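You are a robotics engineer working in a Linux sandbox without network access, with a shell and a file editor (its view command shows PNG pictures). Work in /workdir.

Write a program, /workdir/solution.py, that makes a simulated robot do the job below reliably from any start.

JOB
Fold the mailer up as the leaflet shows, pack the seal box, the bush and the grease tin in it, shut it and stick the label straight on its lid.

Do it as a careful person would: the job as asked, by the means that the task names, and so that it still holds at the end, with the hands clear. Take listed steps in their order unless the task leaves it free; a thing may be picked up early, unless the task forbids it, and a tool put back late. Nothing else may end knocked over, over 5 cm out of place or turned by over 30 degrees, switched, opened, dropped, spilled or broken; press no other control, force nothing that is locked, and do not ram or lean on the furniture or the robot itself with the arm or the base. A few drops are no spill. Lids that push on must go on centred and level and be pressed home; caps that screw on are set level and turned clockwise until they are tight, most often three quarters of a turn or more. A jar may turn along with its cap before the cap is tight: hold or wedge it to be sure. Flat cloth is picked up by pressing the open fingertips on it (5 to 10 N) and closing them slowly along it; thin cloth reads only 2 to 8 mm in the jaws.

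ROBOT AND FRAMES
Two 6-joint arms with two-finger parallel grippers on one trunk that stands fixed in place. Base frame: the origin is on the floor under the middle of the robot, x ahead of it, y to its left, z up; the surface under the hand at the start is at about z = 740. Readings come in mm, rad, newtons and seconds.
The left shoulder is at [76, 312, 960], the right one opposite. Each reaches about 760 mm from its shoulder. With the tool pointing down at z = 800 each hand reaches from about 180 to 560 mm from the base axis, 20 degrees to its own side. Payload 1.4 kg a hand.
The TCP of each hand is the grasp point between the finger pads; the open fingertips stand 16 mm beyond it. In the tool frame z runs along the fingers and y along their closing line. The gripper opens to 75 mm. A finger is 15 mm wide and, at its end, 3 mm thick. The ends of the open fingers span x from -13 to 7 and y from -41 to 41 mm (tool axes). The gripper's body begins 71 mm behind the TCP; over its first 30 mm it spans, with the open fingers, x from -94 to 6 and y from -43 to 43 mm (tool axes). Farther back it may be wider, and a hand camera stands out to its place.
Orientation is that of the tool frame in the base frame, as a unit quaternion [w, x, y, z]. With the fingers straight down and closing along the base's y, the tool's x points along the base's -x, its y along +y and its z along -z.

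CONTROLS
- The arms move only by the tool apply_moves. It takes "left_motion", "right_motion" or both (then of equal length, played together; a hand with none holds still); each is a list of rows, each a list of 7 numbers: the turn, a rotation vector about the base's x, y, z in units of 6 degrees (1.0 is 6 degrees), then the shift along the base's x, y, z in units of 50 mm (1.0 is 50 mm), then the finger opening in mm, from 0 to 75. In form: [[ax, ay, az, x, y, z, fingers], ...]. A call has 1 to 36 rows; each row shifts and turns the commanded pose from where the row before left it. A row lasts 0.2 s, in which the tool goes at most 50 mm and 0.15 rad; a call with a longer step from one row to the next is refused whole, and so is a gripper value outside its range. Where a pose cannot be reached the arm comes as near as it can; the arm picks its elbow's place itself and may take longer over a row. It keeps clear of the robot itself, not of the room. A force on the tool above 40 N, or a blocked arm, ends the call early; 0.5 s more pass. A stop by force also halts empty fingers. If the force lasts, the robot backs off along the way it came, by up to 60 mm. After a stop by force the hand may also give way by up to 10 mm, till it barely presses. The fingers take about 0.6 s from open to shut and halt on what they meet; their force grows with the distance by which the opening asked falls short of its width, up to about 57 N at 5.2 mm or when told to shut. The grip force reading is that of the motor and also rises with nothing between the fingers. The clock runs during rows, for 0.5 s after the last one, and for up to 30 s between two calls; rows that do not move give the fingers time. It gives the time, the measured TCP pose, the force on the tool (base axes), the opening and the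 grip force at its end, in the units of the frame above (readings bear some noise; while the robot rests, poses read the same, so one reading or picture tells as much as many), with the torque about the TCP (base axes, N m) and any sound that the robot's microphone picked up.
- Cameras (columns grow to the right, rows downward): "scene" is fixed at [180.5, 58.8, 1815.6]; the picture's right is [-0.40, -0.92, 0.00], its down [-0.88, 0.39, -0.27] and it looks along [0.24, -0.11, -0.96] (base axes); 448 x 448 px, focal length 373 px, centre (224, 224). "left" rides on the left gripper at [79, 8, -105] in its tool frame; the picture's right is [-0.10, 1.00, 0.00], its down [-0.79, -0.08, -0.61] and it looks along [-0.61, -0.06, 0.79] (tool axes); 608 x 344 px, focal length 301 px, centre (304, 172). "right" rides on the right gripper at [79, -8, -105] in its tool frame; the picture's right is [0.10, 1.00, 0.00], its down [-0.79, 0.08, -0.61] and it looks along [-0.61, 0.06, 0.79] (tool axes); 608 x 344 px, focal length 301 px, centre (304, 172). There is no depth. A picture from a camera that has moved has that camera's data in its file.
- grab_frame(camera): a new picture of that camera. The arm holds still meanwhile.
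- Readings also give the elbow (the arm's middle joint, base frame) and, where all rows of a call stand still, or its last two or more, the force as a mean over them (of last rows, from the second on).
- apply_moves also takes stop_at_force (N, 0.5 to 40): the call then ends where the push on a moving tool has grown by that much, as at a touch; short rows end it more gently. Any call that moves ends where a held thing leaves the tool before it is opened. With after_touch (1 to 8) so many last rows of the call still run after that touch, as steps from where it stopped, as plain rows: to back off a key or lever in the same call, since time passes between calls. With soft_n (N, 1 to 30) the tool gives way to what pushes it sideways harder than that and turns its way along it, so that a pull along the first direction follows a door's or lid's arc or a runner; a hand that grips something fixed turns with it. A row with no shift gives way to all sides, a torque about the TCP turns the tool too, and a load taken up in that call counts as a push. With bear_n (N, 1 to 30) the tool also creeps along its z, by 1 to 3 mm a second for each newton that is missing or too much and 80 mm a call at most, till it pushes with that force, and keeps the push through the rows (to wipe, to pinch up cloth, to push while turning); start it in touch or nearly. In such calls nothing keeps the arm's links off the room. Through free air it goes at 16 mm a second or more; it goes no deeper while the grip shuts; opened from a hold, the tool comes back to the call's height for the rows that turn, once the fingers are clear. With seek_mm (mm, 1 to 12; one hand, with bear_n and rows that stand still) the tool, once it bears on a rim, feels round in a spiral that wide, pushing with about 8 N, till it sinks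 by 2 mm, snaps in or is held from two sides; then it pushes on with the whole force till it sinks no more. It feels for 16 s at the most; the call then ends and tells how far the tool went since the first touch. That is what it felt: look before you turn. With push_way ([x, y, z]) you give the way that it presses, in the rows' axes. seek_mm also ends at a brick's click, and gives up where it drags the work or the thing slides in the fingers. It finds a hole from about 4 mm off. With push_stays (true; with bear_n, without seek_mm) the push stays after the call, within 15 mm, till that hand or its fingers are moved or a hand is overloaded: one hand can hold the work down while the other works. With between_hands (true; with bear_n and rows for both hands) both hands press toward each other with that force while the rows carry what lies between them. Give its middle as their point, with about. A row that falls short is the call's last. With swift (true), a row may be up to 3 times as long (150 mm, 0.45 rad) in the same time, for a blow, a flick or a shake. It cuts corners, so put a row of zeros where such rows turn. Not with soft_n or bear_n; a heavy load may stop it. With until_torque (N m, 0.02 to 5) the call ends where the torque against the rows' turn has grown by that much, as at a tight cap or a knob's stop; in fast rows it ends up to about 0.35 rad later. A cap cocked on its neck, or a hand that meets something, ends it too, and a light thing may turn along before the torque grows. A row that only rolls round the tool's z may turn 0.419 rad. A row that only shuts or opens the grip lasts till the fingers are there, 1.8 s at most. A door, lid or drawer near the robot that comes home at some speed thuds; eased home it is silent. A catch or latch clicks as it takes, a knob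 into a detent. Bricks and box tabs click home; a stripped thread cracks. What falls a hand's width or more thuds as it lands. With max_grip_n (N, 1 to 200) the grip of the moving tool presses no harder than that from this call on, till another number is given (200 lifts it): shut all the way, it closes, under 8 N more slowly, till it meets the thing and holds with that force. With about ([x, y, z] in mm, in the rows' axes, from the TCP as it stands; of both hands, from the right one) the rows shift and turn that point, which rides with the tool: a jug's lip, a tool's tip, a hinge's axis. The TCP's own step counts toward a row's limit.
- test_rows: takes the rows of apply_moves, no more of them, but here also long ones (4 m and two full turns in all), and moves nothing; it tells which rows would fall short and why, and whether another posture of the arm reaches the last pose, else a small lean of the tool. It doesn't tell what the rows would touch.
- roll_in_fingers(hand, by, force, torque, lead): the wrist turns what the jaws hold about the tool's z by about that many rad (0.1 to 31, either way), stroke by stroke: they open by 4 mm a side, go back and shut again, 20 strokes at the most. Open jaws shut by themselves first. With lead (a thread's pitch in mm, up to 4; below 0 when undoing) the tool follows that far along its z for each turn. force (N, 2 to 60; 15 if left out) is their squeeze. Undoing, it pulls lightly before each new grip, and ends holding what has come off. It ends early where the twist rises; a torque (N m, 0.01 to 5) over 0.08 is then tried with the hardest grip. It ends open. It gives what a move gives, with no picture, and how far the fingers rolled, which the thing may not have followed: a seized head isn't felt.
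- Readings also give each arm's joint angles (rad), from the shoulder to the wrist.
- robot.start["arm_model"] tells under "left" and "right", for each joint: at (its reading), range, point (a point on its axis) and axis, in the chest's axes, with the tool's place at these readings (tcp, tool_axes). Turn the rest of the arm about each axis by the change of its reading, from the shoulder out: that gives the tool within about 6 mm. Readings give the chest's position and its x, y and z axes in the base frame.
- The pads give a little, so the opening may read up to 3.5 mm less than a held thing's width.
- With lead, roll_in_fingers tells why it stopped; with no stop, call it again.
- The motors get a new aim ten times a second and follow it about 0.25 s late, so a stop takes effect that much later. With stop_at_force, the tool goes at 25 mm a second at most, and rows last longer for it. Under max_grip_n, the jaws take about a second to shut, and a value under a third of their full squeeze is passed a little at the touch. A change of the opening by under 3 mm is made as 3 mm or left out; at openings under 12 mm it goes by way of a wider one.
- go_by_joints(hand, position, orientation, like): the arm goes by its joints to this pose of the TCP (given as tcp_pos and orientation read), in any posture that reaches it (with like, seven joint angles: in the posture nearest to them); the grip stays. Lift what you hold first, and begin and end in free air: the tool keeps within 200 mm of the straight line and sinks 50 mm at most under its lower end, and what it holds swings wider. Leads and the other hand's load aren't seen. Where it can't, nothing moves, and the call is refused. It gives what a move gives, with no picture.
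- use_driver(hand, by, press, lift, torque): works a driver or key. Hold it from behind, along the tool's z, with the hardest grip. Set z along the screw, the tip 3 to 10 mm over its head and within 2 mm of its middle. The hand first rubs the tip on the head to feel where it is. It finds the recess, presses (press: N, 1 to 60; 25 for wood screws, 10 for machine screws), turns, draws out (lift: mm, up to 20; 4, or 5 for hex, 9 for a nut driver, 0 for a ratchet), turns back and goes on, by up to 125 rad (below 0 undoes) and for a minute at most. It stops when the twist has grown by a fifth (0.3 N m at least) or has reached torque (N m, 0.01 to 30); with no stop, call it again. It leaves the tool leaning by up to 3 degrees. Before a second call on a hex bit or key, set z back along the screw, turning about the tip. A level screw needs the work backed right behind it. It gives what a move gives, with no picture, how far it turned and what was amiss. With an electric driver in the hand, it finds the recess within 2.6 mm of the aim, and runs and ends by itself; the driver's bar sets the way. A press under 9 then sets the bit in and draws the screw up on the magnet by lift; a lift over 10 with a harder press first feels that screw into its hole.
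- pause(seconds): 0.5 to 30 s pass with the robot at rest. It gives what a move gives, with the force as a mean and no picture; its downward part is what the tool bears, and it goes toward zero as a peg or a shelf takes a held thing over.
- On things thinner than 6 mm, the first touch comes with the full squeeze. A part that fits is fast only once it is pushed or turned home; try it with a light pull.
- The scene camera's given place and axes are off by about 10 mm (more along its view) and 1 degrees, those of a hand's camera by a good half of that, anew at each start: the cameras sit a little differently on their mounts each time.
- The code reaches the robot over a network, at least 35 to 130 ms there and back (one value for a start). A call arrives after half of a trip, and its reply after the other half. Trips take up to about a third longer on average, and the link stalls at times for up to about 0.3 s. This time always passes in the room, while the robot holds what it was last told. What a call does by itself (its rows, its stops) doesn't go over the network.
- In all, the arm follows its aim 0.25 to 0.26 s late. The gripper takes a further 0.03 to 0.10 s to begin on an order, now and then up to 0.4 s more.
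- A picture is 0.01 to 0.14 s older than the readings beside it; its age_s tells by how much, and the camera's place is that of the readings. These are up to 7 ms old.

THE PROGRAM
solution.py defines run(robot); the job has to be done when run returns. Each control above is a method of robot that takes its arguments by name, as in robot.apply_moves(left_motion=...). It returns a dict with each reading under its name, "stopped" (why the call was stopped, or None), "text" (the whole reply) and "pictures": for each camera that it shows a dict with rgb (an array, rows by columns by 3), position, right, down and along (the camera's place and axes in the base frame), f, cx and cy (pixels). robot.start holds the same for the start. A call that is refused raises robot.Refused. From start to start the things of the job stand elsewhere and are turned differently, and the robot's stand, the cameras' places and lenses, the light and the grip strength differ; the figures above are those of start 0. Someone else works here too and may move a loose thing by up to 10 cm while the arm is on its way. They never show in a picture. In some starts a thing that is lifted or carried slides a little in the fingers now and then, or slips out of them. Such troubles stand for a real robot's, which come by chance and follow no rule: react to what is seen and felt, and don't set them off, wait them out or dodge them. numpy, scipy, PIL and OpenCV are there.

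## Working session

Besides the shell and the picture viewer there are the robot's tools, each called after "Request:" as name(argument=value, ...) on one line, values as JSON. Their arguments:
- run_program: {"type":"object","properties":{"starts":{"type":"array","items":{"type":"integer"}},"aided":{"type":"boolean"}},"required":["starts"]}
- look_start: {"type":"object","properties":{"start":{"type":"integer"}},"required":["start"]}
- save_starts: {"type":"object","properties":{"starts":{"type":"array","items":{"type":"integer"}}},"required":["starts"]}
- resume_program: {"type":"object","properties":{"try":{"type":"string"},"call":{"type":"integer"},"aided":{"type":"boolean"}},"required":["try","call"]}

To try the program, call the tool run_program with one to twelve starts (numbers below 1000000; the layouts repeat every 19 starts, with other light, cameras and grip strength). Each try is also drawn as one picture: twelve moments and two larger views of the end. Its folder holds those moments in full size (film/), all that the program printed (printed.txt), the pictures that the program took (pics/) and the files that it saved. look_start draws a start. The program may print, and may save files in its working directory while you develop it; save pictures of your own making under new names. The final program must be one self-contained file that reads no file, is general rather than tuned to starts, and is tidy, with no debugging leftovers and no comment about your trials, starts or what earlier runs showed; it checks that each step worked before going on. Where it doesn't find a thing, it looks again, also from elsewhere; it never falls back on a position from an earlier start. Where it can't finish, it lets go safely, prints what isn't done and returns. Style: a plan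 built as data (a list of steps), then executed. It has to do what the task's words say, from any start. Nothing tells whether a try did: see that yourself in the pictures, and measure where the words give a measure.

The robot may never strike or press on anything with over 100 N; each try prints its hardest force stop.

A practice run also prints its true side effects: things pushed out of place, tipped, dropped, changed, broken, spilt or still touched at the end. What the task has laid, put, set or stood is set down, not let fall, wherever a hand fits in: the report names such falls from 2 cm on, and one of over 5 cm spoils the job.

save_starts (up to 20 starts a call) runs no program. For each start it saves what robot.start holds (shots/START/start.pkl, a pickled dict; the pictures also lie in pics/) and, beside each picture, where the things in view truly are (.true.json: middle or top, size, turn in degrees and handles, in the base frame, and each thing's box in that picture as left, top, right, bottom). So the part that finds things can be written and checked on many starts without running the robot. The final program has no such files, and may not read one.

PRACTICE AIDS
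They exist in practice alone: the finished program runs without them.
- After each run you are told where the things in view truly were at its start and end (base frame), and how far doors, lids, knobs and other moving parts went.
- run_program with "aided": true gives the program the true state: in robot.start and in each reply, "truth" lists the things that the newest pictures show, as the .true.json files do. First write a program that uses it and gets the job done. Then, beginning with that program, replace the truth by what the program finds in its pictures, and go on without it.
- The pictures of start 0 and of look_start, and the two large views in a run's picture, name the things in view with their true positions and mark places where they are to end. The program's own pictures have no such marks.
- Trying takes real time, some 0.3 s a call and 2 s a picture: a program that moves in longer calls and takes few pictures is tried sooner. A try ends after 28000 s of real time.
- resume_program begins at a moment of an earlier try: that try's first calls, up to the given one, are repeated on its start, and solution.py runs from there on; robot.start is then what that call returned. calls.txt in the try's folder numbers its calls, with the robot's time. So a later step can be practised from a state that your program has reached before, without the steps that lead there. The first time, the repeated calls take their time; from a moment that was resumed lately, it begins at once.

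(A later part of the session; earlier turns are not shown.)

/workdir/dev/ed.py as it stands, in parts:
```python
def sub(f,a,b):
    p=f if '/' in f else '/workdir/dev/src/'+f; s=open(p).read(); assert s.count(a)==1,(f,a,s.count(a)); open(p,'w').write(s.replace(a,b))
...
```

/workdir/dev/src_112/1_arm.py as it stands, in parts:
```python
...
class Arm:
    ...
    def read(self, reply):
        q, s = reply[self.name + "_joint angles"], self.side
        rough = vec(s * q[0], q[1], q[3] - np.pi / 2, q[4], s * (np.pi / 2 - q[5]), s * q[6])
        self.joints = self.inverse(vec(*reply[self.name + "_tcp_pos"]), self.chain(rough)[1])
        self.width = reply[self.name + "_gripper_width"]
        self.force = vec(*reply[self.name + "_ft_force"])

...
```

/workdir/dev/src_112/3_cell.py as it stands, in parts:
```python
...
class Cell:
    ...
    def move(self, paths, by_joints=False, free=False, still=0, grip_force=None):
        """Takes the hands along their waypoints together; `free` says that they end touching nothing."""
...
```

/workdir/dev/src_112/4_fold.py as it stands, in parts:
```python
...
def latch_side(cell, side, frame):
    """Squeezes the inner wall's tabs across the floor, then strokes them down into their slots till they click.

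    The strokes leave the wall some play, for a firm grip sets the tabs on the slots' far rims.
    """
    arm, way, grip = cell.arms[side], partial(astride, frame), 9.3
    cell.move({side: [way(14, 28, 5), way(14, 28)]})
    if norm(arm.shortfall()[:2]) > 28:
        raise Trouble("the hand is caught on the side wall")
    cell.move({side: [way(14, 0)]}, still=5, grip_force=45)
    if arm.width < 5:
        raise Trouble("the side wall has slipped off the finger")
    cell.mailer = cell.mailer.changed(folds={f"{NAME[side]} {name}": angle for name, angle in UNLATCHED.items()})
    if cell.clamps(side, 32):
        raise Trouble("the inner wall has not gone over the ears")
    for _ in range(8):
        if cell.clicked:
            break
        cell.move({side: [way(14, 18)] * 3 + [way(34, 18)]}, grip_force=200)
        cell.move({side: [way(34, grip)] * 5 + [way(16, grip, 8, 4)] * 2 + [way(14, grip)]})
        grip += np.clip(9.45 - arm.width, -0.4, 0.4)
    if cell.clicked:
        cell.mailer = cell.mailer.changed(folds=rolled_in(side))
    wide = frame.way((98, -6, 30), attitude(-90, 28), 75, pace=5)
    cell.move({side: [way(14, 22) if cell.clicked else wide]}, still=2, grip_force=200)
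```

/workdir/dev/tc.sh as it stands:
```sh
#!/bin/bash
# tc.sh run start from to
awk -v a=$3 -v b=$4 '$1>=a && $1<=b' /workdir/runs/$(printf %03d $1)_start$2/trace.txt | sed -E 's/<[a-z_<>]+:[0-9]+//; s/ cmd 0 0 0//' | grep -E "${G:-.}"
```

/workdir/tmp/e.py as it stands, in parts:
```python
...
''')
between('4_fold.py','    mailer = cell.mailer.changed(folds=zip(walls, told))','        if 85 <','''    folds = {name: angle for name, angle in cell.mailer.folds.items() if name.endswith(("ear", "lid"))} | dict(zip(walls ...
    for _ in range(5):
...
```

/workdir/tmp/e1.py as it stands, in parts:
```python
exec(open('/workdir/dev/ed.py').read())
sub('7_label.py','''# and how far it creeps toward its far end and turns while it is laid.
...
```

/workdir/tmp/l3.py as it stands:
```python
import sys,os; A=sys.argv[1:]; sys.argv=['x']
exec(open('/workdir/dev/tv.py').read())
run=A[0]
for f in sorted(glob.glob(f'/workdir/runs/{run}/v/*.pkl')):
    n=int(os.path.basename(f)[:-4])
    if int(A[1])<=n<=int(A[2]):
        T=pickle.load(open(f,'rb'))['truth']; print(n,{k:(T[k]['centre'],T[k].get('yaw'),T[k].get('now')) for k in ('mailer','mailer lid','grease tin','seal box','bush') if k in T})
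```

```bash
cd /workdir; cat dev/src/3_cell.py dev/src/9_plan.py
```

```text
# ---------------------------------------------------------------- the robot and what it knows

class Side:
    """Turns poses given for the mailer's right side into waypoints for its right or left side."""

    def __init__(self, mailer, sign):
        self.origin, self.sign = mailer.origin, sign
        self.turn = mailer.axes * (sign, 1, 1)
        self.folds = {name.replace(NAME[sign] + " ", ""): angle for name, angle in mailer.folds.items()}

    def spot(self, panel, u, v, folds=()):
        """Where a point of the blank is with these creases changed, and the way that its inner face looks."""
        folds = {**self.folds, **dict(folds)}
        axes, shifts = Mailer((0, 0, 0), {name: folds.get(name.replace("right ", ""), 0) for name in PANELS}).frames()
        number = list(PANELS).index(panel if panel in PANELS else "right " + panel)
        return axes[number] @ vec(u, v, 0) + shifts[number] - UP * TABLE, axes[number][:, 2]

    def way(self, point, axes, grip, finger=0, force=(0, 0, 0), pace=40):
        """Puts the end of a pad (finger +1 or -1, by the tool's y) or the middle (0) at `point`, pushing there."""
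        offset = self.turn @ axes[:, 1] * finger * grip / 2
        force = self.turn @ vec(*force)
        return Way(self.origin + self.turn @ vec(*point) - offset, self.turn @ axes * (1, self.sign, 1),
                   grip, np.r_[force, np.cross(offset / 1000, force)], pace)

    def pushing(self, way, *force):
        return way._replace(load=np.r_[self.turn @ vec(*force), 0, 0, 0], pace=6)

    def shifted(self, way, *shift, pace=30):
        return way._replace(tip=way.tip + self.turn @ vec(*shift), load=np.zeros(6), pace=pace)


def raised(way, height, pace=40):
    return way._replace(tip=way.tip + UP * height, load=np.zeros(6), pace=pace)


def parked(side):
    return Way(vec(290, -380 * side, 930), attitude(180), 0)


class Cell:
    """The robot, its arms, and the latest knowledge of the mailer and the table."""

    def __init__(self, robot):
        self.robot = robot
        self.arms = {side: Arm(side, robot.start) for side in NAME}
        self.gains = {camera: white_balance(picture["rgb"]) for camera, picture in robot.start["pictures"].items()}
        self.mailer = Mailer((340, 0, -90))
        self.table = self.label = self.held_part = self.held_label = None
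        self.parts, self.needs, self.keep_clear = {}, {}, np.zeros((0, 3))
        self.clicked, self.views, self.failures = False, [], []

    def side(self, sign):
        return Side(self.mailer, sign)

    def room(self, side, *ways):
        """How freely a hand takes all these poses, within its arm's reach and off what stands on the table."""
        return min(min(self.arms[side].room(way), self.table.gap(hand_points(way)) - 4) for way in ways)

    def move(self, paths, by_joints=False, free=False, still=0, grip_force=None):
        """Takes the hands along their waypoints together; `free` says that they end touching nothing."""
        samples = {side: self.arms[side].sample(ways, by_joints) for side, ways in paths.items()}
        count = max(map(len, samples.values())) + still
        for side, path in samples.items():
            if min(joint_margin(joints) for joints, _, _ in path) < 0:
                raise Trouble(f"the {NAME[side]} hand cannot reach there")
            path += path[-1:] * (count - len(path))
        options = {"max_grip_n": grip_force} if grip_force else {}
        done = 0
        while done < count:
            done += self.play({side: path[done:done + 36] for side, path in samples.items()}, options)
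        for side, ways in paths.items():
            self.arms[side].goal = ways[-1]
            if free:
                self.arms[side].trim()

    def travel(self, goals, still=0):
        """Takes the hands to poses in free air, over or round what is in their way; in turn if they would meet."""
        routes = {side: route(self, side, goals) if self.table else [goals[side]] for side in goals}
        if len(goals) > 1:
            right, left = ([Way(*arm.pose(joints), grip) for joints, grip, _ in arm.sample(routes[side], True)]
                           for side, arm in self.arms.items())
            gaps = [self.arms_gap({RIGHT: a, LEFT: b}) for a, b in zip(right, left)]
            if min(gaps) < min(25, gaps[0], gaps[-1]):
                for side in LEFT, RIGHT:
                    self.travel({side: goals[side]}, still)
                return
        self.move(routes, True, True, still)

    def arms_gap(self, ways):
        """How far the arms are apart, up to 50 mm, with the hands at these poses or else where they are."""
        right, left = (ways.get(side, self.arms[side].goal) for side in (RIGHT, LEFT))
        points = self.arms[LEFT].body(left)
        return min(hand_gap(right, points), self.arms[RIGHT].link_gap(right, points))

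    def play(self, paths, options):
        """Plays samples and tells how many were done.

        Card that slips from between the fingers only delays them, and a hand that presses too hard presses anew with less.
        """
        fault = self.send({NAME[side] + "_motion": [self.arms[side].row(*row) for row in path]
                           for side, path in paths.items()}, options)
        if not fault:
            return 36
        stop = re.search(r"row (\d+) \((\w+) hand\).*(left the tool|passed its limit)", fault)
        if not stop:
            for side in NAME if "blocked" in fault else paths:
                self.arms[side].restart()
            raise Trouble(fault)
        self.press_anew({side: path[:int(stop[1])][-1] for side, path in paths.items()}, "limit" in fault and stop[2], fault)
        return int(stop[1])

    def press_anew(self, samples, overloaded, fault):
        """After a stop has made both hands go slack: winds them up again, one that was overloaded less."""
        goals = {side: arm.goal for side, arm in self.arms.items()}
        samples = {side: samples.get(side, (arm.aim, arm.goal.grip, arm.load)) for side, arm in self.arms.items()}
        self.take(self.robot.pause(seconds=0.8))
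        for side, arm in self.arms.items():
            arm.restart()
            if arm.name == overloaded:
                arm.most_force = 0.8 * min(arm.most_force, norm(samples[side][2][:3]))
        if min(arm.most_force for arm in self.arms.values()) < 7:
            raise Trouble(fault)
        self.play({side: [(joints, grip, load * share) for share in np.linspace(0, 1, 8)]
                   for side, (joints, grip, load) in samples.items()}, {})
        for side, arm in self.arms.items():
            arm.goal = goals[side]

    def send(self, motions, options):
        """Gives the robot these rows. Returns what went wrong, if anything did."""
        try:
            reply = self.robot.apply_moves(**motions, **options)
            fault = reply["stopped"] or ("out of reach" in reply["text"] and "an arm fell short")
        except self.robot.Refused as refusal:
            reply, fault = self.robot.pause(seconds=0.5), str(refusal)
        self.take(reply)
        return fault

    def take(self, reply):
        self.clicked |= "click" in reply["text"]
        for arm in self.arms.values():
            arm.read(reply)

    def hands(self):
        return [part @ axes.T + tip for arm in self.arms.values()
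                for tip, axes in [arm.pose()] for part in hand_parts(arm.width)]

    def picture(self, camera):
        picture = self.robot.grab_frame(camera=camera)["pictures"][camera]
        return {**picture, "rgb": (picture["rgb"] * self.gains[camera]).round().clip(0, 255).astype(np.uint8)}

    def view(self, side):
        arm = self.arms[side]
        picture = self.picture(arm.name)
        place, axes = arm.camera(arm.joints, arm.gravity(arm.joints), arm.errors)
        view = View(picture, place, axes, [part for part in self.hands() if norm(part.mean(0) - place) > 40] + [TRUNK])
        view.side, view.joints, view.torques = side, arm.joints, arm.gravity(arm.joints)
        return view

    def scene_view(self):
        picture = self.picture("scene")
        axes = np.c_[picture["right"], picture["down"], picture["along"]]
        return View(picture, vec(*picture["position"]), axes, self.hands() + [TRUNK])

    def home(self):
        """Takes the hands to where their cameras overlook the mailer from its front corners."""
        frame = Mailer(self.mailer.place.clip((340, -120, -105), (460, 120, -75)))
        self.travel({side: Side(frame, side).way((150, -85, 215), attitude(-35, 20), 75 * (not self.holds(side)))
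                     for side in NAME})
        for arm in self.arms.values():
            arm.most_force = 30

    def abreast(self, side):
        """The pose from which a hand's camera overlooks the mailer from its side."""
        ways = [self.side(side).way((165, v, 180), attitude(head, 28), 75 * (not self.holds(side)))
                for v in (0, -25, 30, -50, 60, -85, 90) for head in (-10, 15, -30)]
        return max(ways, key=lambda way: min(self.arms[side].room(way), 15))

    def holds(self, side):
        return bool(self.held_label and side == RIGHT or self.held_part and side == self.held_part[0])

    def look(self, creases=(), shift=0):
        """Finds the mailer anew. It may have been shifted by this much and its creases turned to these angles, or not."""
        before, self.mailer = self.mailer, self.mailer.changed(shift)
        self.home()
        views = [self.view(side) for side in NAME]
        self.travel({side: self.abreast(side) for side in NAME})
        views += [self.view(side) for side in NAME]
        old = before.folds
        ranges = {name: (min(old[name], angle) - 15, max(old[name] + 6, angle + 15)) for name, angle in dict(creases).items()}
        guesses = [before.changed(shift, creases), before]
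        guesses += [guess.changed(folds={"floor": guess.folds["back wall"]})
                    for guess in guesses if 3 < guess.folds["back wall"] < 25]
        mailer, share = track(guesses, views, ranges)
        if share < 0.83:
            wide = views + [self.scene_view()]
            ranges = {name: (min(angle - 6, -15), 115) for name, angle in mailer.folds.items() if name in ranges or angle > 3}
            mailer, share = track(guesses + [search_place(guess, wide, (120, 120, 30)) for guess in guesses], views, ranges)
        if share < 0.4:
            raise Trouble("the mailer is not to be made out")
        self.mailer, self.views = mailer.changed(folds={"floor": 0}), views

    def look_closely(self, side, creases=(), covers=()):
        """A view from where this hand is, and the mailer as it shows there beside these covering bodies."""
        view, fits = self.view(side), []
        for reaches in (8, 4, 3), (24, 12, 6, 3):
            trial = copy(view)
            trial.hidden = view.hidden | view.covered(covers)
            mailer = refine(self.mailer, [trial], creases, reaches)
            fits.append((*support(mailer, [trial]), trial.place, trial.axes, mailer))
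        found, sought, view.place, view.axes, mailer = max(fits, key=lambda fit: fit[0])
        if found < 0.5 * sought - 15:
            raise Trouble("the mailer is not where it was")
        return view, mailer

    def watch(self, folds, ranges=None):
        """The mailer as both cameras show it from where they are, with these creases near the guess or within ranges."""
        guess, views = self.mailer.changed(folds=folds), [self.view(side) for side in NAME]
        return track([guess], views, ranges)[0] if ranges else refine(guess, views, list(folds), (12, 6, 3))

    def aim(self, side, creases=()):
        """Looks from close by. Returns the mailer's side, shifted by what this hand is off by here."""
        view, seen = self.look_closely(side, creases)
        tip = self.arms[side].pose()[0]
        true_tip = view.place + view.axes @ view.read[1].T @ (tip - view.read[0])
        self.mailer = Mailer(self.mailer.place, seen.folds)
        frame = Side(seen, side)
        frame.origin = frame.origin + tip - true_tip
        return frame

    def grips(self, side, name):
        """Whether this part is in the fingers."""
        if abs(self.arms[side].width - PARTS[name].width) > 10:
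            self.held_part = None
        return bool(self.held_part)

    def clamps(self, side, excess):
        """Whether something keeps the fingers this much wider than they were told to be."""
        return self.arms[side].width > self.arms[side].goal.grip + excess

    def park(self, *sides):
        self.travel({side: parked(side) for side in sides})


def route(cell, side, goals):
    """The waypoints by which an arm gets to its goal soonest while it keeps off everything."""
    arm, start, end = cell.arms[side], cell.arms[side].goal, goals[side]
    points = np.r_[obstacles(cell), cell.arms[-side].body(goals.get(-side, cell.arms[-side].goal))]
    frame = cell.side(side)
    held, narrowest = (70 if cell.held_label else 30, arm.width) if cell.holds(side) else (0, 0)

    def clearances(joints, grip):
        """The gaps of the hand, of what it holds and of the arm to the loose things, the fixed ones and the robot."""
        way, links = Way(*arm.pose(joints), max(grip, narrowest)), arm.links(joints)
        cloud, (tcp, axes) = hand_points(way), arm.chain(joints)[:2]
        return np.r_[hand_gap(way, points), cell.table.gap(cloud), cloud[:, 2].min() - TABLE,
                     vec(norm(way.tip - points).min(), cell.table.gap(way.tip[None]), way.tip[2] - TABLE) - held,
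                     vec(norm(links[:, None] - points).min(), cell.table.gap(links)) - LINK_RADIUS + 8,
                     4 * trunk_gap(hand_points(Way(tcp + axes @ TIP, axes, 75))), 2 * (trunk_gap(links) - LINK_OFF_TRUNK)]

    def risk(a, b):
        """What a leg lacks in clearance. Near the start and the goal, the gaps may be as small as they are there."""
        count = 2 + int(np.abs(joints[a] - joints[b]) @ (20, 20, 20, 12, 10, 6) * 0.7)
        gaps = vec(*(clearances(joints[a] + (joints[b] - joints[a]) * k, stops[a].grip + (stops[b].grip - stops[a].grip) * k)
                     for k in np.linspace(0, 1, count + 1)))
        growth = 3 * np.arange(count + 1)[:, None]
        wanted = np.minimum(gaps[0] + growth if a == 0 else 24, gaps[-1] + growth[::-1] if b == 1 else 24)
        return ((wanted.clip(max=24) - 2 - gaps).clip(0).max(1) ** 2).sum() / 40

    detours = [frame.way(point, attitude(head, 25), 0) for point, head in (((215, -35, 135), -90), ((190, -90, 240), -35))]
    for way in start, end:
        detours += [raised(way, 60), raised(way, 150), withdrawn(way, 70), frame.shifted(way, 80, -20, 30), frame.shifted(way, 0, -60, 30)]
    stops = [start, end] + [way._replace(grip=min(start.grip, end.grip), pace=end.pace) for way in detours if arm.room(way) > 4]
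    joints = np.array([arm.aim] + [arm.joints_for(way.tip, way.axes) for way in stops[1:]])
    costs, judged = norm(joints[:, None] - joints) + 0.1, set()
    while True:
        before, legs = shortest_path(costs, indices=0, return_predecessors=True)[1], [(1, 1)]
        while legs[0][0]:
            legs.insert(0, (before[legs[0][0]], legs[0][0]))
        unjudged = set(legs[:-1]) - judged
        if not unjudged:
            return [stops[b] for _, b in legs[:-1]]
        for leg in unjudged:
            costs[leg] += risk(*leg)
        judged |= unjudged


# ---------------------------------------------------------------- calibration

def calibration_poses(arm, mailer, count, variant):
    """Poses, as unlike each other as can be, from which the hand's camera sees the blank."""
    random, poses = np.random.default_rng(variant), []
    for _ in range(4000):
        axes = attitude(random.uniform(30, 330), random.uniform(-30, 25), random.uniform(-35, 35))
        sight = axes @ vec(-0.4, 0, 0.92)
        target = mailer.origin + mailer.axes @ vec(random.uniform(-50, 50), random.uniform(0, 80), 0)
        way = Way(target - sight * random.uniform(240, 380) + axes @ (TIP - arm.camera_place), axes, 75)
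        points = hand_points(way)
        if (sight[2] < -0.75 and points[:, 2].min() > TABLE + 105 and 215 < points[:, 0].min()
                and points[:, 0].max() < 560 and joint_margin(arm.joints_for(way.tip, axes)) > 0.15):
            poses.append(way)
        if len(poses) == 120:
            break
    if len(poses) < count:
        raise Trouble("the blank is not seen within reach")
    postures = np.array([arm.joints_for(way.tip, way.axes) for way in poses]) * (1, 1, 1, 1.5, 1.5, 0.7)
    picks = [np.argmin(norm(postures - postures.mean(0)))]
    while len(picks) < count:
        picks.append(np.argmax(norm(postures[:, None] - postures[picks]).min(1)))
    return [poses[k] for k in picks[:1] + sorted(picks[1:], key=lambda k: postures[k, 5])]


def fit_errors(cell, sights, fingers):
    """Fits both arms' errors and the blank's place to the camera poses and fingertips seen so far."""
    arms, start = list(cell.arms.values()), cell.mailer

    def misfit(x):
        mailer, parts = start.changed(x[36:]), [x[36:] / (50, 50, 20)]
        for arm, errors in zip(arms, x[:36].reshape(2, 18)):
            parts.append((errors - ERROR_MEAN) / ERROR_SPREAD)
            for view, place, axes, weight in (sight for sight in sights if sight[0].side == arm.side):
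                camera = arm.camera(view.joints, view.torques, errors)
                parts.append(weight @ np.r_[mailer.axes.T @ (camera[0] - mailer.origin) - place,
                                            turn_of(mailer.axes.T @ camera[1] @ axes.T) * 3.5])
            if arm.side in fingers:
                points, found, across = fingers[arm.side]
                parts.append(((sights[0][0].project(points, *arm.mount(errors)) - found) * across).sum(1))
        return np.concatenate(parts)

    x = least_squares(misfit, np.r_[arms[0].errors, arms[1].errors, 0, 0, 0], loss="soft_l1", f_scale=2,
                      x_scale=np.r_[ERROR_SPREAD, ERROR_SPREAD, 3, 3, 1], max_nfev=8).x
    cell.mailer = start.changed(x[36:])
    for arm, errors in zip(arms, x[:36].reshape(2, 18)):
        arm.errors = errors
        arm.goal = Way(*arm.pose(arm.aim), arm.goal.grip)
    return np.sqrt(np.mean(misfit(x) ** 2))


def calibrate(cell, variant):
    """Learns each arm's errors from pictures of the flat blank and of the fingertips. Returns the pictures."""
    cell.park(RIGHT, LEFT)
    views = [cell.scene_view()] + survey(cell, (0, 20, -20)[variant])
    cell.mailer = search_place(Mailer((340, 0, -90)), views, (180, 260, 54))
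    sights, fingers = [], {}
    for side, arm in cell.arms.items():
        own = []
        for way in calibration_poses(arm, cell.mailer, 8, variant):
            cell.move({side: [way]}, True, True, still=1)
            view = cell.view(side)
            own.append(view)
            weight = locate_camera(cell.mailer, view)
            if weight is not None:
                back = cell.mailer.axes.T
                sights.append((view, back @ (view.place - cell.mailer.origin), back @ view.axes,
                               weight @ np.kron(np.eye(2), back.T)))
                fit_errors(cell, sights, fingers)
        if sum(view.side == side for view, *_ in sights) < 5:
            raise Trouble(f"the {arm.name} camera does not see the blank's outline")
        fingers[side] = locate_fingers(arm, own)
        misfit = fit_errors(cell, sights, fingers)
        cell.park(side)
        views += own
    if misfit > 2.5:
        raise Trouble("the pictures of the blank do not agree")
    for view in views[1:]:
        arm = cell.arms[view.side]
        view.place, view.axes = arm.camera(view.joints, view.torques, arm.errors)
    return views[1:]


def lookouts(side, turn=0):
    return [Way(vec(x, -y * side, z), attitude(180 + turn * side, lean), 0)
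            for x, y, z, lean in ((250, 480, 920, -12), (250, 300, 900, -18), (330, 150, 930, 0), (400, 380, 940, 0))]


def survey(cell, turn):
    """Pictures of the table to either side, near and far."""
    views = []
    for right, left in zip(lookouts(RIGHT, turn), lookouts(LEFT, turn)):
        cell.move({RIGHT: [right], LEFT: [left]}, True, True, still=1)
        views += [cell.view(side) for side in NAME]
    cell.park(RIGHT, LEFT)
    return views




# ---------------------------------------------------------------- the plan

# A step: its action with the arguments for each way to do it, the angles at which it usually leaves the creases
# that it turns, the test that it has worked, and what to rehearse for it where that is not the action itself.
Step = namedtuple("Step", "title action ways creases check sketch", defaults=(None,))
EITHER, MOST_TRIES = (RIGHT, LEFT), 6


def fold(title, least, creases, action, sides, *arguments):
    """A step that has worked if the first of its creases is seen at `least` degrees or more."""
    return Step(title, action, [(side, *arguments) for side in sides], creases,
                lambda cell: cell.mailer.folds[next(iter(creases))] >= least)


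def ear_step(side, end):
    ear = f"{NAME[side]} {end} ear"
    return fold(f"fold the {ear} in", 78, {ear: 96, end + " wall": 66}, crease_ear, [side], end)


def wall_steps(side):
    outer, top, inner, wing = (f"{NAME[side]} {panel}" for panel in ("outer wall", "wall top", "inner wall", "lid wing"))
    return [fold(f"raise the {outer}", 35, {outer: 50, top: 8, inner: 1, wing: 0, "front wall": 72 if side == RIGHT else 88},
                 raise_side, [side]),
            Step(f"roll the {inner} in", roll_side, [(side,)], {**rolled_in(side), wing: 0, "front wall": 88, "back wall": 88},
                 lambda cell: cell.clicked and side in cell.mailer.walled)]


PLAN = [
    fold("bend the back wall up", 6, {"back wall": 12, "right back ear": 2, "left back ear": 2},
         bend_up, EITHER, *BACK_EDGE, 35),
    fold("lift the back wall", 32, {"back wall": 40, "right lid wing": 5, "left lid wing": 5}, lift_back_wall, EITHER[::-1]),
    fold("crease the back wall", 55, {"back wall": 78}, crease_back_wall, EITHER[::-1]),
    fold("bend the front wall up", 6, {"front wall": 11}, bend_up, EITHER, *FRONT_EDGE, 26),
    fold("bend the front wall further", 14, {"front wall": 17}, bend_up, EITHER, *FRONT_EDGE, 26),
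    fold("crease the front wall", 55, {"front wall": 78}, crease_front_wall, EITHER),
    *(ear_step(side, end) for side in EITHER for end in ("back", "front")),
    *wall_steps(RIGHT),
    *wall_steps(LEFT),
    *(Step(f"pack the {name}", pack, [(name,)], {}, partial(packed, name=name), put_in) for name in PARTS),
    *(fold(f"fold the {name} lid wing in", 80, {name + " lid wing": 90}, crease_wing, [side])
      for side, name in NAME.items()),
    fold("fold the tuck flap in", 60, {"tuck flap": 68, "lid": -14}, crease_tuck, EITHER),
    Step("shut the lid", shut_lid, [(RIGHT,), (LEFT,)], {"lid": 90, "tuck flap": 89}, lid_shut),
    Step("lay the label on the lid", bring_label, [()], {}, partial(labelled, most_shift=40, most_turn=20), sketch_label),
    Step("press the label on straight", smooth_label, [()], {}, partial(labelled, most_shift=15, most_turn=6)),
]


def back_off(cell):
    """Puts back a part that is held, lets go of the card, and draws the hands clear."""
    if cell.held_part:
        side, name, grasp = cell.held_part
        cell.travel({side: raised(grasp._replace(grip=0), 40)})
        set_down(cell, side, grasp, 30)
        cell.parts[name] = vec(*grasp.tip[:2], np.degrees(np.arctan2(grasp.axes[1, 0], grasp.axes[0, 0])))
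    for side, arm in cell.arms.items():
        loose = Way(*arm.pose(), 0 if cell.holds(side) else min(arm.width + 18, 75), pace=15)
        retreats = [loose._replace(tip=withdrawn(loose, back).tip + (ahead, -side * out, up)) for back, ahead, out, up
                    in ((45, 0, 0, 45), (20, 10, 0, 70), (0, 30, 0, 70), (0, 30, 0, 30), (0, 10, 50, 50))]
        if loose.tip[2] < TABLE + 190:
            retreat = max(retreats, key=lambda way: min(arm.room(way), cell.arms_gap({side: way}) - 22, 8))
            for ways in [loose._replace(grip=arm.goal.grip)], [loose] * 4, [retreat]:
                with suppress(Trouble):
                    cell.move({side: ways}, grip_force=200 if ways[0].grip > arm.width else None)


@contextmanager
def recovering(cell, title):
    """Reports trouble within, or a fit that has found too little to go by, and backs off."""
    try:
        yield
    except (Trouble, ValueError) as trouble:
        print(f"{title}: {trouble}")
        back_off(cell)


def look_round(cell):
    """Calibrates the arms, finds the job's things and maps the table; from other poses again if that fails."""
    for variant in range(3):
        with recovering(cell, "look round"):
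            views = calibrate(cell, variant)
            label, parts = spot_label(views), {name: spot_part(name, views) for name in PARTS}
            for name, place in ("label", label), *parts.items():
                if place is None:
                    raise Trouble(f"the {name} is not to be seen")
            loose = np.concatenate([cell.mailer.surface(10)[:, :2]] + [part_rim(*part) for part in parts.items()])
            cell.label, cell.parts, cell.table = label, parts, Table(views, loose, label)
            return
    raise Trouble("the things of the job have not all been found")


def attempt(cell, steps):
    """Does the first of these steps and tells whether it has worked. If not, the way and place are noted."""
    step, arguments = steps[0], steps[0].ways[0]
    with recovering(cell, step.title):
        arguments = make_room(cell, steps)
        step.action(cell, *arguments)
    place = cell.mailer.place
    for _ in range(3):
        with recovering(cell, step.title):
            cell.look(step.creases)
            if step.check(cell):
                return True
            cell.failures.append((arguments, place))
            return False
    raise Trouble(f"it is not to be seen how the try to {step.title} went")


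def undone(cell, step, later):
    """Whether a step's first crease, on which a later step builds, has come much of the way back."""
    return any(name in later.creases and cell.mailer.folds[name] < min(0.75 * angle, 48)
               for name, angle in list(step.creases.items())[:1])


def carry_out(cell, to_do):
    """Works off a list of steps. One that fails is tried again, after those before it that have come undone."""
    failures = defaultdict(list)
    while to_do:
        step = to_do[0]
        cell.failures = failures[step.title]
        if step.creases and step.check(cell) or attempt(cell, to_do):
            del to_do[0]
        elif len(cell.failures) == MOST_TRIES:
            raise Trouble(f"{MOST_TRIES} tries to {step.title} have failed")
        else:
            to_do[:0] = [earlier for earlier in PLAN[:PLAN.index(step)] if undone(cell, earlier, step)]


def run(robot):
    cell, to_do = Cell(robot), list(PLAN)
    try:
        look_round(cell)
        rehearse(cell, PLAN)
        carry_out(cell, to_do)
    except Exception as trouble:
        print(f"Stopped: {trouble}. Not done: {'; '.join(step.title for step in to_do)}.")
        with suppress(Trouble):
            back_off(cell)
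    with suppress(Trouble):
        cell.park(RIGHT, LEFT)
```

```bash
cd /workdir; cat tmp/lat.py; python3 tmp/lat.py 112 | cut -c1-170 | head -70
```

```text
import sys,glob,re
for r in sys.argv[1:]:
  for d in sorted(glob.glob(f'/workdir/runs/{r}_start*')):
    clicks={int(m[1]):l.count('click') for l in open(d+'/log.txt') if 'click' in l for m in [re.search(r'!! (\d+)',l)] if m}
    W={int(l.split()[0]):l.split()[2:4] for l in open(d+'/log.txt') if ' watch fw' in l}
    out=[]; cur=None; lastn=0
    try: T=open(d+'/trace.txt')
    except: continue
    for l in T:
        p=l.split(); n=int(p[0])
        if not p[1].startswith('latch_side') or p[2] in 'rl': continue
        if n-lastn>8: 
            w=[W[k] for k in W if n-22<k<n]; out.append(f' | {p[2]}'+(' '.join(x[3:].split('/')[0] for x in w[-1]) if w else '')+':')
        lastn=n
        out.append('.'+'C'*clicks.get(n,0))
    print(d[14:],''.join(out))
112_start100  | R86.0 86.0:....CC. | L:....CC.
112_start101  | R87.1 85.2:....CC.. | L:....CC.
112_start102  | R92.6 80.8:................... | R88.7 85.6:.................... | R87.8 85.9:................... | R88.0 85.4:................... | R87.0 86.9:..........
112_start108  | R87.5 85.3:....CC. | L:.....CC.
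112_start111  | R86.6 88.2:....CC. | L:......
112_start112  | R87.6 87.0:....CC. | L:....CC.
112_start94  | R86.6 87.1:....CC.. | L:....CC.
112_start95  | R88.0 86.9:......CC. | L:....CC..
112_start96  | R86.6 85.7:....CC. | L:....CC.
112_start97  | R88.3 87.9:....CC. | L:....CC.
112_start98  | R88.8 89.1:.................... | R87.8 83.8:....CC. | L:.....CC.
112_start99  | R87.3 87.5:......CC. | L:....CC.
```

```bash
cd /workdir; cat dev/x9.py | head -150; cat dev/mk.sh
```

```text
CELL=[None]; TRUST=[0]
def judged_look(cell,ranges=(),shift=0):
    if DRY:
        cell.home(); cell.travel({side: cell.abreast(side) for side in NAME}); cell.clicked=True; cell.views=[0]; cell.mailer=cell.mailer.changed(shift+np.random.randn(3)*(2,2,.7),{k:np.float64(a) for k,a in {**cell.mailer.folds,**dict(ranges)}.items()}); return
    _look(cell,ranges,shift); cell.scene_view(); T=cell.robot.recent(); m=T.get('mailer'); M=cell.mailer
    if not m: return
    p=vec(*m['centre'][:2],m['yaw']); e=M.place-p-cell.off-np.r_[np.cross(UP*np.radians(cell.off[2]),np.r_[p[:2]-cell.p0[:2],0])[:2],0]
    tf={k:T['mailer '+k]['now'] for k in M.folds if 'mailer '+k in T}
    bad={k:a for k,a in tf.items() if abs(a-M.folds[k])>(14 if k[-3:]in('ear','top') or 'inner' in k else 8)}; far=norm(e[:2])>9 or abs(e[2])>3
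    say('  ',cell.robot.n,'at',p.astype(int),'err',e,'share',round(SHARE[0],2),' '.join(f'{short(k)}={tf.get(k,-99):.0f}/{M.folds[k]:.0f}' for k in M.folds if k in bad or k in(ranges or{}) or abs(tf.get(k,0)-cell.seen.get(k,0))>6 and k in tf),'BAD'*bool(bad or far))
    cell.seen.update(tf)
    if TRUST[0]: cell.mailer=M.changed(-e*far,bad)
Cell.look=judged_look
SHARE=[0]; _track=track
def track(*a): r=_track(*a); SHARE[0]=r[1]; return r
STEP=[None]; _attempt=attempt
def attempt(c,steps):
    STEP[0]=steps[0]; r=_attempt(c,steps); save(c,steps[0].title+' '+('ok' if r else 'FAILED')); return r
_mr=make_room
def make_room(c,steps):
    a=_mr(c,steps); say('  ',c.robot.n,'go',a[:1],[int(n.rooms(c,c.mailer.place[None])[0]) for n in c.needs[steps[0].title]]); return a
_slide=slide
def slide(c,p): say('  ',c.robot.n,'slide',c.mailer.place.round(),p); _slide(c,p)
_ma=move_aside
def move_aside(c,k): p=c.parts[k]; _ma(c,k); say('  ',c.robot.n,'aside',k,p.round(),c.parts[k])
_cal=calibrate
def calibrate(c,k):
    CELL[0]=c; v=_cal(c,k); m=c.robot.truth.get('mailer'); c.seen={}
    if m: c.p0=vec(*m['centre'][:2],m['yaw']); c.off=c.mailer.place-c.p0; say('off',c.off)
    return v
_re=rehearse
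def rehearse(c,p): _re(c,p); save(c,'ready')
def print(*a,**k): __import__('builtins').print(*a,**dict(k,file=LOG,flush=True))
_run=run
_print=print
def print(*a,**k):
    _print(*a,**k); e=sys.exc_info()[1]
    if e and not isinstance(e,Trouble): import traceback; _print('EXC',*traceback.format_exc().split('\n')[-8:])
@guard
def run(robot): _run(Spy(robot))
_T=Trouble.__init__
def _ti(s,*a):
    _T(s,*a); import inspect; say('   raised in',[f'{f.function}:{f.lineno}' for f in inspect.stack()[1:7] if f.function not in('traced','traced2','_move')])
Trouble.__init__=_ti
_w=Cell.watch
def loud_watch(c,f,rg=None):
    if DRY: return Rehearsal.watch(c,f)
    r=_w(c,f,rg); T=c.robot.recent(); say('  ',c.robot.n,'watch',*[f"{short(k)}={T.get('mailer '+k,{}).get('now',-99):.1f}/{r.folds[k]:.1f}" for k in (rg or('front wall','back wall'))],'w',*[round(a.width) for a in c.arms.values()],r.place-c.mailer.place); return r
Cell.watch=loud_watch
_route=route
def route(c,s,g):
    t=time.time(); r=_route(c,s,g)
    a=c.arms[s]; P=obstacles(c); G=[round(hand_gap(Way(*a.pose(q),max(w,a.width*c.holds(s))),P)) for q,w,_ in a.sample(r,True)]
    if min(G)<6: say('  ',c.robot.n,'tight',NAME[s][0],sys._getframe(3).f_code.co_name,sys._getframe(2).f_code.co_name,np.argmin(G),len(G),min(G))
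    if len(r)>1 and not DRY: say('  ',c.robot.n,'detour',NAME[s][0],len(r)-1,sys._getframe(3).f_code.co_name,round(time.time()-t,1))
    return r
if DRY: support=lambda *a:vec(99,99)
if DRY: settle=lambda m,v,r:(0,m,v); likeness=lambda m,*a: m.folds['lid']
_fl=fit_label
def fit_label(v,m,a):
    r=_fl(v,m,a); c=CELL[0]; say('  ',c.robot.n,'label fit',r[0],round(r[1],2)); return r
_lc=Cell.look_closely
def loud_lc(c,s,creases=(),covers=()):
    v,m=_lc(c,s,creases,covers)
    if not DRY and c.mailer.folds['lid']>70: w=copy(v); w.hidden=v.hidden|v.covered(covers); say('  ',c.robot.n,'lid fit',m.place-c.mailer.place,v.place-v.read[0],support(m,[w]))
    return v,m
Cell.look_closely=loud_lc
_sp=slide_by_pressing
def slide_by_pressing(c,s):
    if c.mailer.folds['front wall']>50: say('  ',c.robot.n,'pressing slide')
    return _sp(c,s)
#!/bin/bash
cd /workdir; cat dev/src/*.py ${1:+dev/harness.py} "$@" > solution.py; python3 -m py_compile solution.py
```

```bash
cd /workdir; python3 - <<'E'
exec(open('dev/ed.py').read())
sub('4_fold.py','''    The strokes leave the wall some play, for a firm grip sets the tabs on the slots' far rims.
    """
    arm, way, grip = cell.arms[side], partial(astride, frame), 9.3
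''','''    The first stroke is light, for a firm grip sets the tabs on the slots' far rims; stiff tabs get tighter ones.
    """
    arm, way = cell.arms[side], partial(astride, frame)
''')
sub('4_fold.py','''    for _ in range(8):
        if cell.clicked:
            break
        cell.move({side: [way(14, 18)] * 3 + [way(34, 18)]}, grip_force=200)
        cell.move({side: [way(34, grip)] * 5 + [way(16, grip, 8, 4)] * 2 + [way(14, grip)]})
        grip += np.clip(9.45 - arm.width, -0.4, 0.4)
''','''    for grip, push in (9.3, 8), (9, 10), (8.4, 18), (9.6, 8), (8, 20), (9.2, 10), (8.5, 18), (7.7, 20):
        if cell.clicked:
            break
        cell.move({side: [way(14, 18)] * 3 + [way(34, 18)]}, grip_force=200)
        cell.move({side: [way(34, grip)] * 5 + [way(16, grip, push, 4)] * 2 + [way(14, grip)]})
''')
E
cat dev/src/6_pack.py
export V='^=.*ok|ready|^off| go \(|aim|click|detour|watch| slide |lid fit|label fit|tight . look home 0'; W=190 dev/lg.py 112 94:500:600 99:450:540 95:510:570 96:490:540
```

```text
# ---------------------------------------------------------------- the parts

def column(points, top):
    return np.concatenate([np.c_[points, np.full(len(points), TABLE + z)] for z in np.linspace(4, top, 2 + int(top) // 25)])


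def part_rim(name, place):
    """Points round a part's footprint."""
    if name != "seal box":
        return ring(place, PARTS[name].size[1] / 2)
    return place[:2] + (ring(vec(0, 0), 50).clip((-35, -23), (35, 23)) @ rz(place[2])[:2, :2].T)


def obstacles(cell, without=None):
    """Points on the mailer and the loose parts."""
    loose = [column(part_rim(name, place), 18) for name, place in cell.parts.items() if name != without]
    card = cell.mailer.surface(10)
    return np.concatenate(loose + [card[card[:, 2] > TABLE + 6]])


def grasp_at(name, place, heading, lean, tilt=0):
    opening = PARTS[name].width + 22
    height = 3.5 + 7 * abs(sind(lean)) + 0.4 * opening * abs(sind(tilt))
    return Way(vec(*place[:2], TABLE + height), attitude(heading, lean, tilt), opening, pace=12)


def choose_grasp(cell, name, leans, tilts, missed):
    """The hand and the heading, lean and tilt with which it takes a part most freely; None if there is no room.

    Choices that have `missed` the part count for less.
    """
    place, points, options = cell.parts[name], obstacles(cell, name), []
    headings = place[2] % 180 + vec(0, 180) if name == "seal box" else np.arange(45, 316, 15)
    side = LEFT if place[1] > -60 else RIGHT
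    for pose in product(headings, leans, tilts):
        grasp = grasp_at(name, place, *pose)
        room = min(cell.arms[side].room(grasp), cell.arms[side].room(raised(grasp, 45)), 3 * hand_gap(grasp, points),
                   2 * cell.table.gap(hand_points(grasp)), 10 * (hand_points(grasp)[:, 2].min() - TABLE))
        faults = 0.02 * abs(pose[0] - 195) + 0.05 * abs(pose[1] - 20) + abs(pose[2]) + 3 * missed.count((side, pose))
        options += [(min(room, 30) - faults, pose)] * int(room > 6)
    return (side, max(options)[1]) if options else None


def sight_part(cell, name, side):
    """Where this hand's camera sees a part lying on the table; None if it does not."""
    return spot_part(name, [cell.view(side)], lambda middle: cell.table.gap(vec((*middle, TABLE))) > 10)


def look_at_part(cell, name, side, pose):
    """Looks at a part from as steeply above as the arm allows. Tells whether it still lies where it did."""
    place, (heading, lean, tilt) = cell.parts[name], pose
    hovers = [withdrawn(grasp_at(name, place, heading, angle, slant), 85)
              for slant in (tilt, 2 * tilt) for angle in np.linspace(min(lean, 0), lean, 4)]
    cell.travel({side: max(hovers, key=lambda way: min(cell.arms[side].room(way), 10))}, still=1)
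    seen = sight_part(cell, name, side)
    cell.parts[name] = find_part(cell, name) if seen is None else seen
    return seen is not None and norm(seen[:2] - place[:2]) < 25 and (name != "seal box" or abs(wrap(seen[2] - place[2], 180)) < 12)


def find_part(cell, name):
    """Looks for a part all over the table."""
    for side in LEFT, RIGHT:
        for way in lookouts(side)[::-1]:
            if hand_gap(way, obstacles(cell)) > 45:
                cell.travel({side: way}, still=1)
                place = sight_part(cell, name, side)
                if place is not None:
                    return place
    raise Trouble(f"the {name} is not to be seen")


def lift(cell, name, side, pose):
    """Grips a part and lifts it a little. Tells whether it has come along."""
    place, (heading, lean, tilt) = cell.parts[name], pose
    grasp = grasp_at(name, place, heading + wrap(place[2] - heading, 180) * (name == "seal box"), lean, tilt)
    cell.move({side: [raised(grasp, 30, 20)]}, free=True)
    cell.move({side: [raised(grasp, 28), grasp]}, still=1)
    cell.move({side: [grasp._replace(grip=0)]}, still=8, grip_force=PARTS[name].force)
    cell.held_part = side, name, grasp
    if cell.grips(side, name):
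        cell.move({side: [raised(grasp._replace(grip=0), 35, 12)]}, free=True)
    if not cell.grips(side, name):
        cell.move({side: [grasp._replace(grip=0)] + [grasp] * 4 + [withdrawn(grasp, 45)]}, grip_force=200)
    return bool(cell.held_part)


def pick(cell, name, leans, tilts=(0,)):
    """Takes a part off the table. Returns the hand with its heading, lean and tilt, or None if there is no room."""
    missed = []
    for _ in range(8):
        choice = choose_grasp(cell, name, leans, tilts, missed)
        if choice is None:
            return None
        cell.park(-choice[0])
        if look_at_part(cell, name, *choice):
            if lift(cell, name, *choice):
                del cell.parts[name]
                return choice
            missed.append(choice)
    raise Trouble(f"the {name} is not to be got hold of")


def set_down(cell, side, way, height):
    """Lowers what a hand holds from this height till it stands, lets go and rises again."""
    arm = cell.arms[side]
    held = way._replace(grip=0)
    cell.move({side: [raised(held, height, 20)]}, free=True)
    cell.move({side: [raised(held, height - 2), raised(held, 12, 10), raised(held, -2, 4)]}, still=1)
    cell.held_part = None
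    loose = raised(way, -1, 10)._replace(grip=arm.width + 9)
    cell.move({side: [loose] * 4 + [raised(loose, 25, 10), raised(loose, height + 15, 20)]}, grip_force=200)


def put_in(cell, name, side=LEFT):
    """Sets the held part down in its place in the mailer."""
    part = PARTS[name]
    height = grasp_at(name, (0, 0), 0, part.lean).tip[2] - TABLE + CARD

    def target(frame, v=part.place[1]):
        return frame.way((part.place[0] * frame.sign, v, height), attitude(-90, part.lean), 0)

    cell.travel({side: raised(target(cell.side(side), -25), 125)}, still=1)
    if cell.grips(side, name):
        set_down(cell, side, target(cell.aim(side)), 78)


def distance_to(spots, points):
    return norm(spots[:, None, :2] - points[:, :2]).min(1, initial=500)


def move_aside(cell, name):
    """Moves a part to where it is out of the way and easy to take for packing."""
    choice = pick(cell, name, range(-40, 51, 15), (0, -7, 7, -11, 11))
    if choice is None:
        raise Trouble(f"there is no room to take the {name}")
    side, (_, lean, tilt) = choice
    arm, spots = cell.arms[side], block(np.arange(260, 561, 20), -side * np.arange(160, 581, 20), (TABLE,))
    rooms = np.min([distance_to(spots, cell.keep_clear) - 55, distance_to(spots, obstacles(cell)) - 60,
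                    cell.table.gap(spots[:, None]) - 55, cell.table.behind_edge(spots) - 60], 0)
    merits, options = rooms.clip(max=30) - 0.03 * norm(spots[:, :2] - (430, -330 * side)), []
    for k, heading in product(np.argsort(-merits)[:120], 180 - side * vec(0, 25)):
        room = min(arm.room(raised(grasp_at(name, spots[k], heading, *pose), height))
                   for pose in ((lean, tilt), (PARTS[name].lean, 0)) for height in (0, 60))
        options.append((merits[k] + 3 * min(room, 20), *spots[k, :2], heading))
    place = vec(*max(options)[1:])
    way = grasp_at(name, place, place[2], lean, tilt)._replace(grip=0)
    cell.travel({side: raised(way, 40, 25)}, still=1)
    if cell.grips(side, name):
        set_down(cell, side, way, 30)
    else:
        place = find_part(cell, name)
    cell.parts[name] = place


def pack(cell, name):
    for _ in range(3):
        choice = pick(cell, name, (PARTS[name].lean,))
        if choice:
            return put_in(cell, name, choice[0])
        move_aside(cell, name)


def packed(cell, name):
    """Whether the part is seen in the mailer. If it has got lost on its way there, it is looked for."""
    if sum(area_inside(name, cell.mailer, view) for view in cell.views) > 0.45 * PARTS[name].width ** 2:
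        cell.parts.pop(name, None)
    elif name not in cell.parts:
        place = find_part(cell, name)
        if (np.abs((place - cell.mailer.place)[:2] @ cell.mailer.axes[:2, :2]) > (85, 54)).any():
            cell.parts[name] = place
    return name not in cell.parts
#### 94 
514 at [462 81 -90] err [1 -1 0] sh 0.88 fw=/89 bw=/90 lfe=90/90 lbe=90/90 llw=-2/-1 low=90/90 lwt=81/82 liw=98/98
534 at [459 75 -88] err [1 0 0] sh 0.88
!! 543 [heard: thud, stopped in row 10 (left hand): held thing left tool
553 at [459 75 -88] err [1 -1 0] sh 0.89
=555 t=1081 pack grease tin FAILED
575 at [457 82 -90] err [1 0 -1] sh 0.88
595 at [457 82 -90] err [1 0 -1] sh 0.89
#### 99 
453 at [439 -48 -95] err [0 0 0] sh 0.87
473 at [439 -43 -97] err [-1 -1 0] sh 0.85 lfe=90/90
!! 482 [stopped in row 6 (left hand): held thing left tool
492 at [439 -43 -97] err [-1 0 0] sh 0.87
=494 t=956 pack bush FAILED
514 at [439 -43 -97] err [-1 0 0] sh 0.86
#### 95 
512 at [400 -96 -105] err [0 0 0] sh 0.88
532 at [399 -86 -107] err [0 0 -1] sh 0.88
!! 539 [stopped in row 1 (left hand): force on tool passed its limit at 40 N
raised in [press_anew:1074, play:1061, move:1022, lift:1927]
pack bush: stopped in row 1 (left hand): force on tool passed its limit at 40 N
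553 at [399 -86 -107] err [0 0 0] sh 0.89
=553 t=1107 pack bush FAILED
#### 96 
505 at [409 -7 -101] err [0 0 0] sh 0.87
!! 513 [stopped in row 3 (left hand): held thing left tool
!! 520 [heard: thud]
540 at [409 -7 -101] err [1 0 0] sh 0.87
```

```bash
cd /workdir; dev/tc.sh 112 95 533 543 | cut -c1-200; echo; dev/tc.sh 112 96 506 526 | cut -c1-200; python3 tmp/l3.py 112_start96 505 530 | cut -c1-220; python3 tmp/l3.py 112_start94 534 560 | cut -c1-220; dev/tc.sh 112 94 538 546 | cut -c1-200
```

```text
533 travel:11 R at 154 -75 217 err 0 1 2 F 0 -1 -1 w 75 g 0
533 travel:11 L at -146 -91 215 err -1 2 0 F -1 -3 0 w 73 g 0
534 travel:11 R at 309 -23 189 err 0 -2 -1 F 1 3 2 w 0 g 40
535 travel:11 L at -536 -271 88 err 0 -2 0 F -1 1 0 w 50 g 0
537 lift:4 L at -536 -271 36 err -1 -1 0 F 2 0 0 w 50 g 0
538 lift:5 L at -535 -270 7 err 1 0 1 F 0 0 0 w 50 g 0
539 lift:6 L at -534 -270 6 err 2 1 0 F 0 0 -1 w 26 g 1
541 back_off:15 R at 308 -22 189 err 0 0 0 F 0 0 0 w 0 g 40
542 back_off:15 R at 308 -22 189 err 0 0 0 F 0 0 1 w 18 g 0
543 back_off:15 R at 300 6 217 err 1 -1 -2 F 0 1 1 w 18 g 0

506 travel:11 R at 151 -86 217 err 1 -1 2 F 0 -2 0 w 75 g 0
506 travel:11 L at -149 -85 217 err 1 0 2 F 0 1 0 w 73 g 0
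507 travel:11 R at 388 -50 190 err 1 0 0 F 0 1 0 w 0 g 39
508 travel:11 L at -533 -32 89 err -1 -1 0 F -1 0 1 w 47 g 0
510 lift:4 L at -540 -18 35 err 0 1 -1 F 1 -2 0 w 47 g 0
511 lift:5 L at -539 -19 8 err 1 -1 2 F -1 -1 -1 w 47 g 0
512 lift:6 L at -538 -18 8 err 1 1 2 F 0 0 -1 w 26 g 12
513 lift:9 L at -538 -19 42 err 1 0 1 F 2 -1 0 w 9 g 0
515 press_anew:11 R at 387 -49 190 err 0 0 0 F 0 -1 0 w 0 g 39
515 press_anew:11 L at -538 -19 41 err 1 -1 1 F 0 0 0 w 0 g 43
516 lift:11 L at -531 -34 46 err 2 -1 -2 F 2 -3 2 w 13 g 0
517 travel:11 R at 387 -49 190 err 0 0 0 F 0 0 0 w 0 g 39
518 travel:11 L at -533 -26 87 err 0 0 -1 F -1 2 2 w 13 g 0
520 travel:11 L at -378 -92 199 err 1 1 -1 F -1 1 1 w 0 g 43
522 travel:11 R at 387 -49 190 err 0 0 0 F -1 -1 0 w 0 g 39
523 travel:11 L at -407 -96 88 err -1 1 0 F 0 -2 0 w 48 g 0
525 lift:4 L at -409 -96 37 err -2 0 1 F 0 0 0 w 48 g 0
526 lift:5 L at -406 -98 6 err 1 -1 0 F 0 0 0 w 48 g 0
505 {'mailer': ([409.0, -7.0, 741.0], -101.0, None), 'grease tin': ([436.0, 23.0, 752.0], 6.0, None), 'seal box': ([411.0, -45.0, 751.0], -13.0, None), 'bush': ([497.0, 521.0, 749.0], 50.0, None)}
509 {'mailer': ([409.0, -7.0, 741.0], -101.0, None), 'mailer lid': ([462.0, -17.0, 853.0], None, -0.3), 'grease tin': ([436.0, 23.0, 752.0], 6.0, None), 'seal box': ([411.0, -45.0, 751.0], -13.0, None), 'bush': ([497.0, 
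519 {'mailer': ([409.0, -7.0, 741.0], -101.0, None), 'mailer lid': ([462.0, -17.0, 853.0], None, -0.3), 'grease tin': ([436.0, 23.0, 752.0], 6.0, None), 'seal box': ([411.0, -45.0, 751.0], -13.0, None), 'bush': ([481.0, 
521 {'mailer': ([409.0, -7.0, 741.0], -101.0, None), 'grease tin': ([436.0, 23.0, 752.0], 6.0, None), 'seal box': ([411.0, -45.0, 751.0], -13.0, None), 'bush': ([395.0, 406.0, 749.0], 49.0, None)}
524 {'mailer': ([409.0, -7.0, 741.0], -101.0, None), 'grease tin': ([436.0, 23.0, 752.0], 6.0, None), 'seal box': ([411.0, -45.0, 751.0], -13.0, None), 'bush': ([395.0, 406.0, 749.0], 49.0, None)}
530 {'mailer': ([409.0, -7.0, 741.0], -101.0, None), 'mailer lid': ([462.0, -17.0, 853.0], None, -0.3), 'grease tin': ([436.0, 23.0, 752.0], 6.0, None), 'seal box': ([411.0, -45.0, 751.0], -13.0, None), 'bush': ([390.0, 
534 {'mailer': ([459.0, 75.0, 741.0], -88.0, None), 'grease tin': ([566.0, 482.0, 749.0], 145.0, None), 'seal box': ([468.0, 40.0, 751.0], -1.0, None), 'bush': ([260.0, 519.0, 749.0], -163.0, None)}
538 {'mailer': ([459.0, 75.0, 741.0], -88.0, None), 'grease tin': ([566.0, 482.0, 749.0], 145.0, None), 'seal box': ([468.0, 40.0, 751.0], -1.0, None), 'bush': ([260.0, 519.0, 749.0], -163.0, None)}
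548 {'mailer': ([459.0, 75.0, 741.0], -88.0, None), 'mailer lid': ([513.0, 76.0, 853.0], None, -0.5), 'grease tin': ([421.0, 294.0, 749.0], 136.0, None), 'seal box': ([468.0, 40.0, 751.0], -1.0, None), 'bush': ([260.0, 5
549 {'mailer': ([459.0, 75.0, 741.0], -88.0, None), 'mailer lid': ([513.0, 76.0, 853.0], None, -0.5), 'grease tin': ([421.0, 294.0, 749.0], 136.0, None), 'seal box': ([468.0, 40.0, 751.0], -1.0, None), 'bush': ([260.0, 5
551 {'mailer': ([459.0, 75.0, 741.0], -88.0, None), 'grease tin': ([421.0, 294.0, 749.0], 136.0, None), 'seal box': ([468.0, 40.0, 751.0], -1.0, None)}
552 {'mailer': ([459.0, 75.0, 741.0], -88.0, None), 'grease tin': ([421.0, 294.0, 749.0], 136.0, None), 'seal box': ([468.0, 40.0, 751.0], -1.0, None)}
553 {'mailer': ([459.0, 75.0, 741.0], -88.0, None), 'grease tin': ([421.0, 294.0, 749.0], 136.0, None), 'seal box': ([468.0, 40.0, 751.0], -1.0, None)}
555 {'mailer': ([459.0, 75.0, 741.0], -88.0, None), 'mailer lid': ([513.0, 76.0, 853.0], None, -0.5), 'grease tin': ([421.0, 294.0, 749.0], 136.0, None), 'seal box': ([468.0, 40.0, 751.0], -1.0, None)}
559 {'mailer': ([459.0, 75.0, 741.0], -88.0, None), 'mailer lid': ([513.0, 76.0, 853.0], None, -0.5), 'grease tin': ([421.0, 294.0, 749.0], 136.0, None), 'seal box': ([468.0, 40.0, 751.0], -1.0, None)}
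539 lift:4 L at -405 115 34 err 1 0 -4 F -1 0 0 w 69 g 0
540 lift:5 L at -406 116 9 err 0 0 1 F 0 0 0 w 69 g 0
541 lift:6 L at -405 115 8 err 1 0 0 F 0 0 0 w 47 g 10
542 lift:9 L at -405 113 38 err 1 -2 -5 F 1 -1 0 w 47 g 10
543 travel:11 L at -151 -18 134 err -113 7 -1 F 0 0 -1 w 31 g 0
545 press_anew:11 R at 449 -182 189 err 1 0 -1 F 0 0 0 w 0 g 40
545 press_anew:11 L at -111 -21 135 err 2 -3 2 F 0 0 0 w 0 g 40
546 travel:11 L at -36 -30 137 err 2 -5 1 F 1 1 1 w 0 g 40
```

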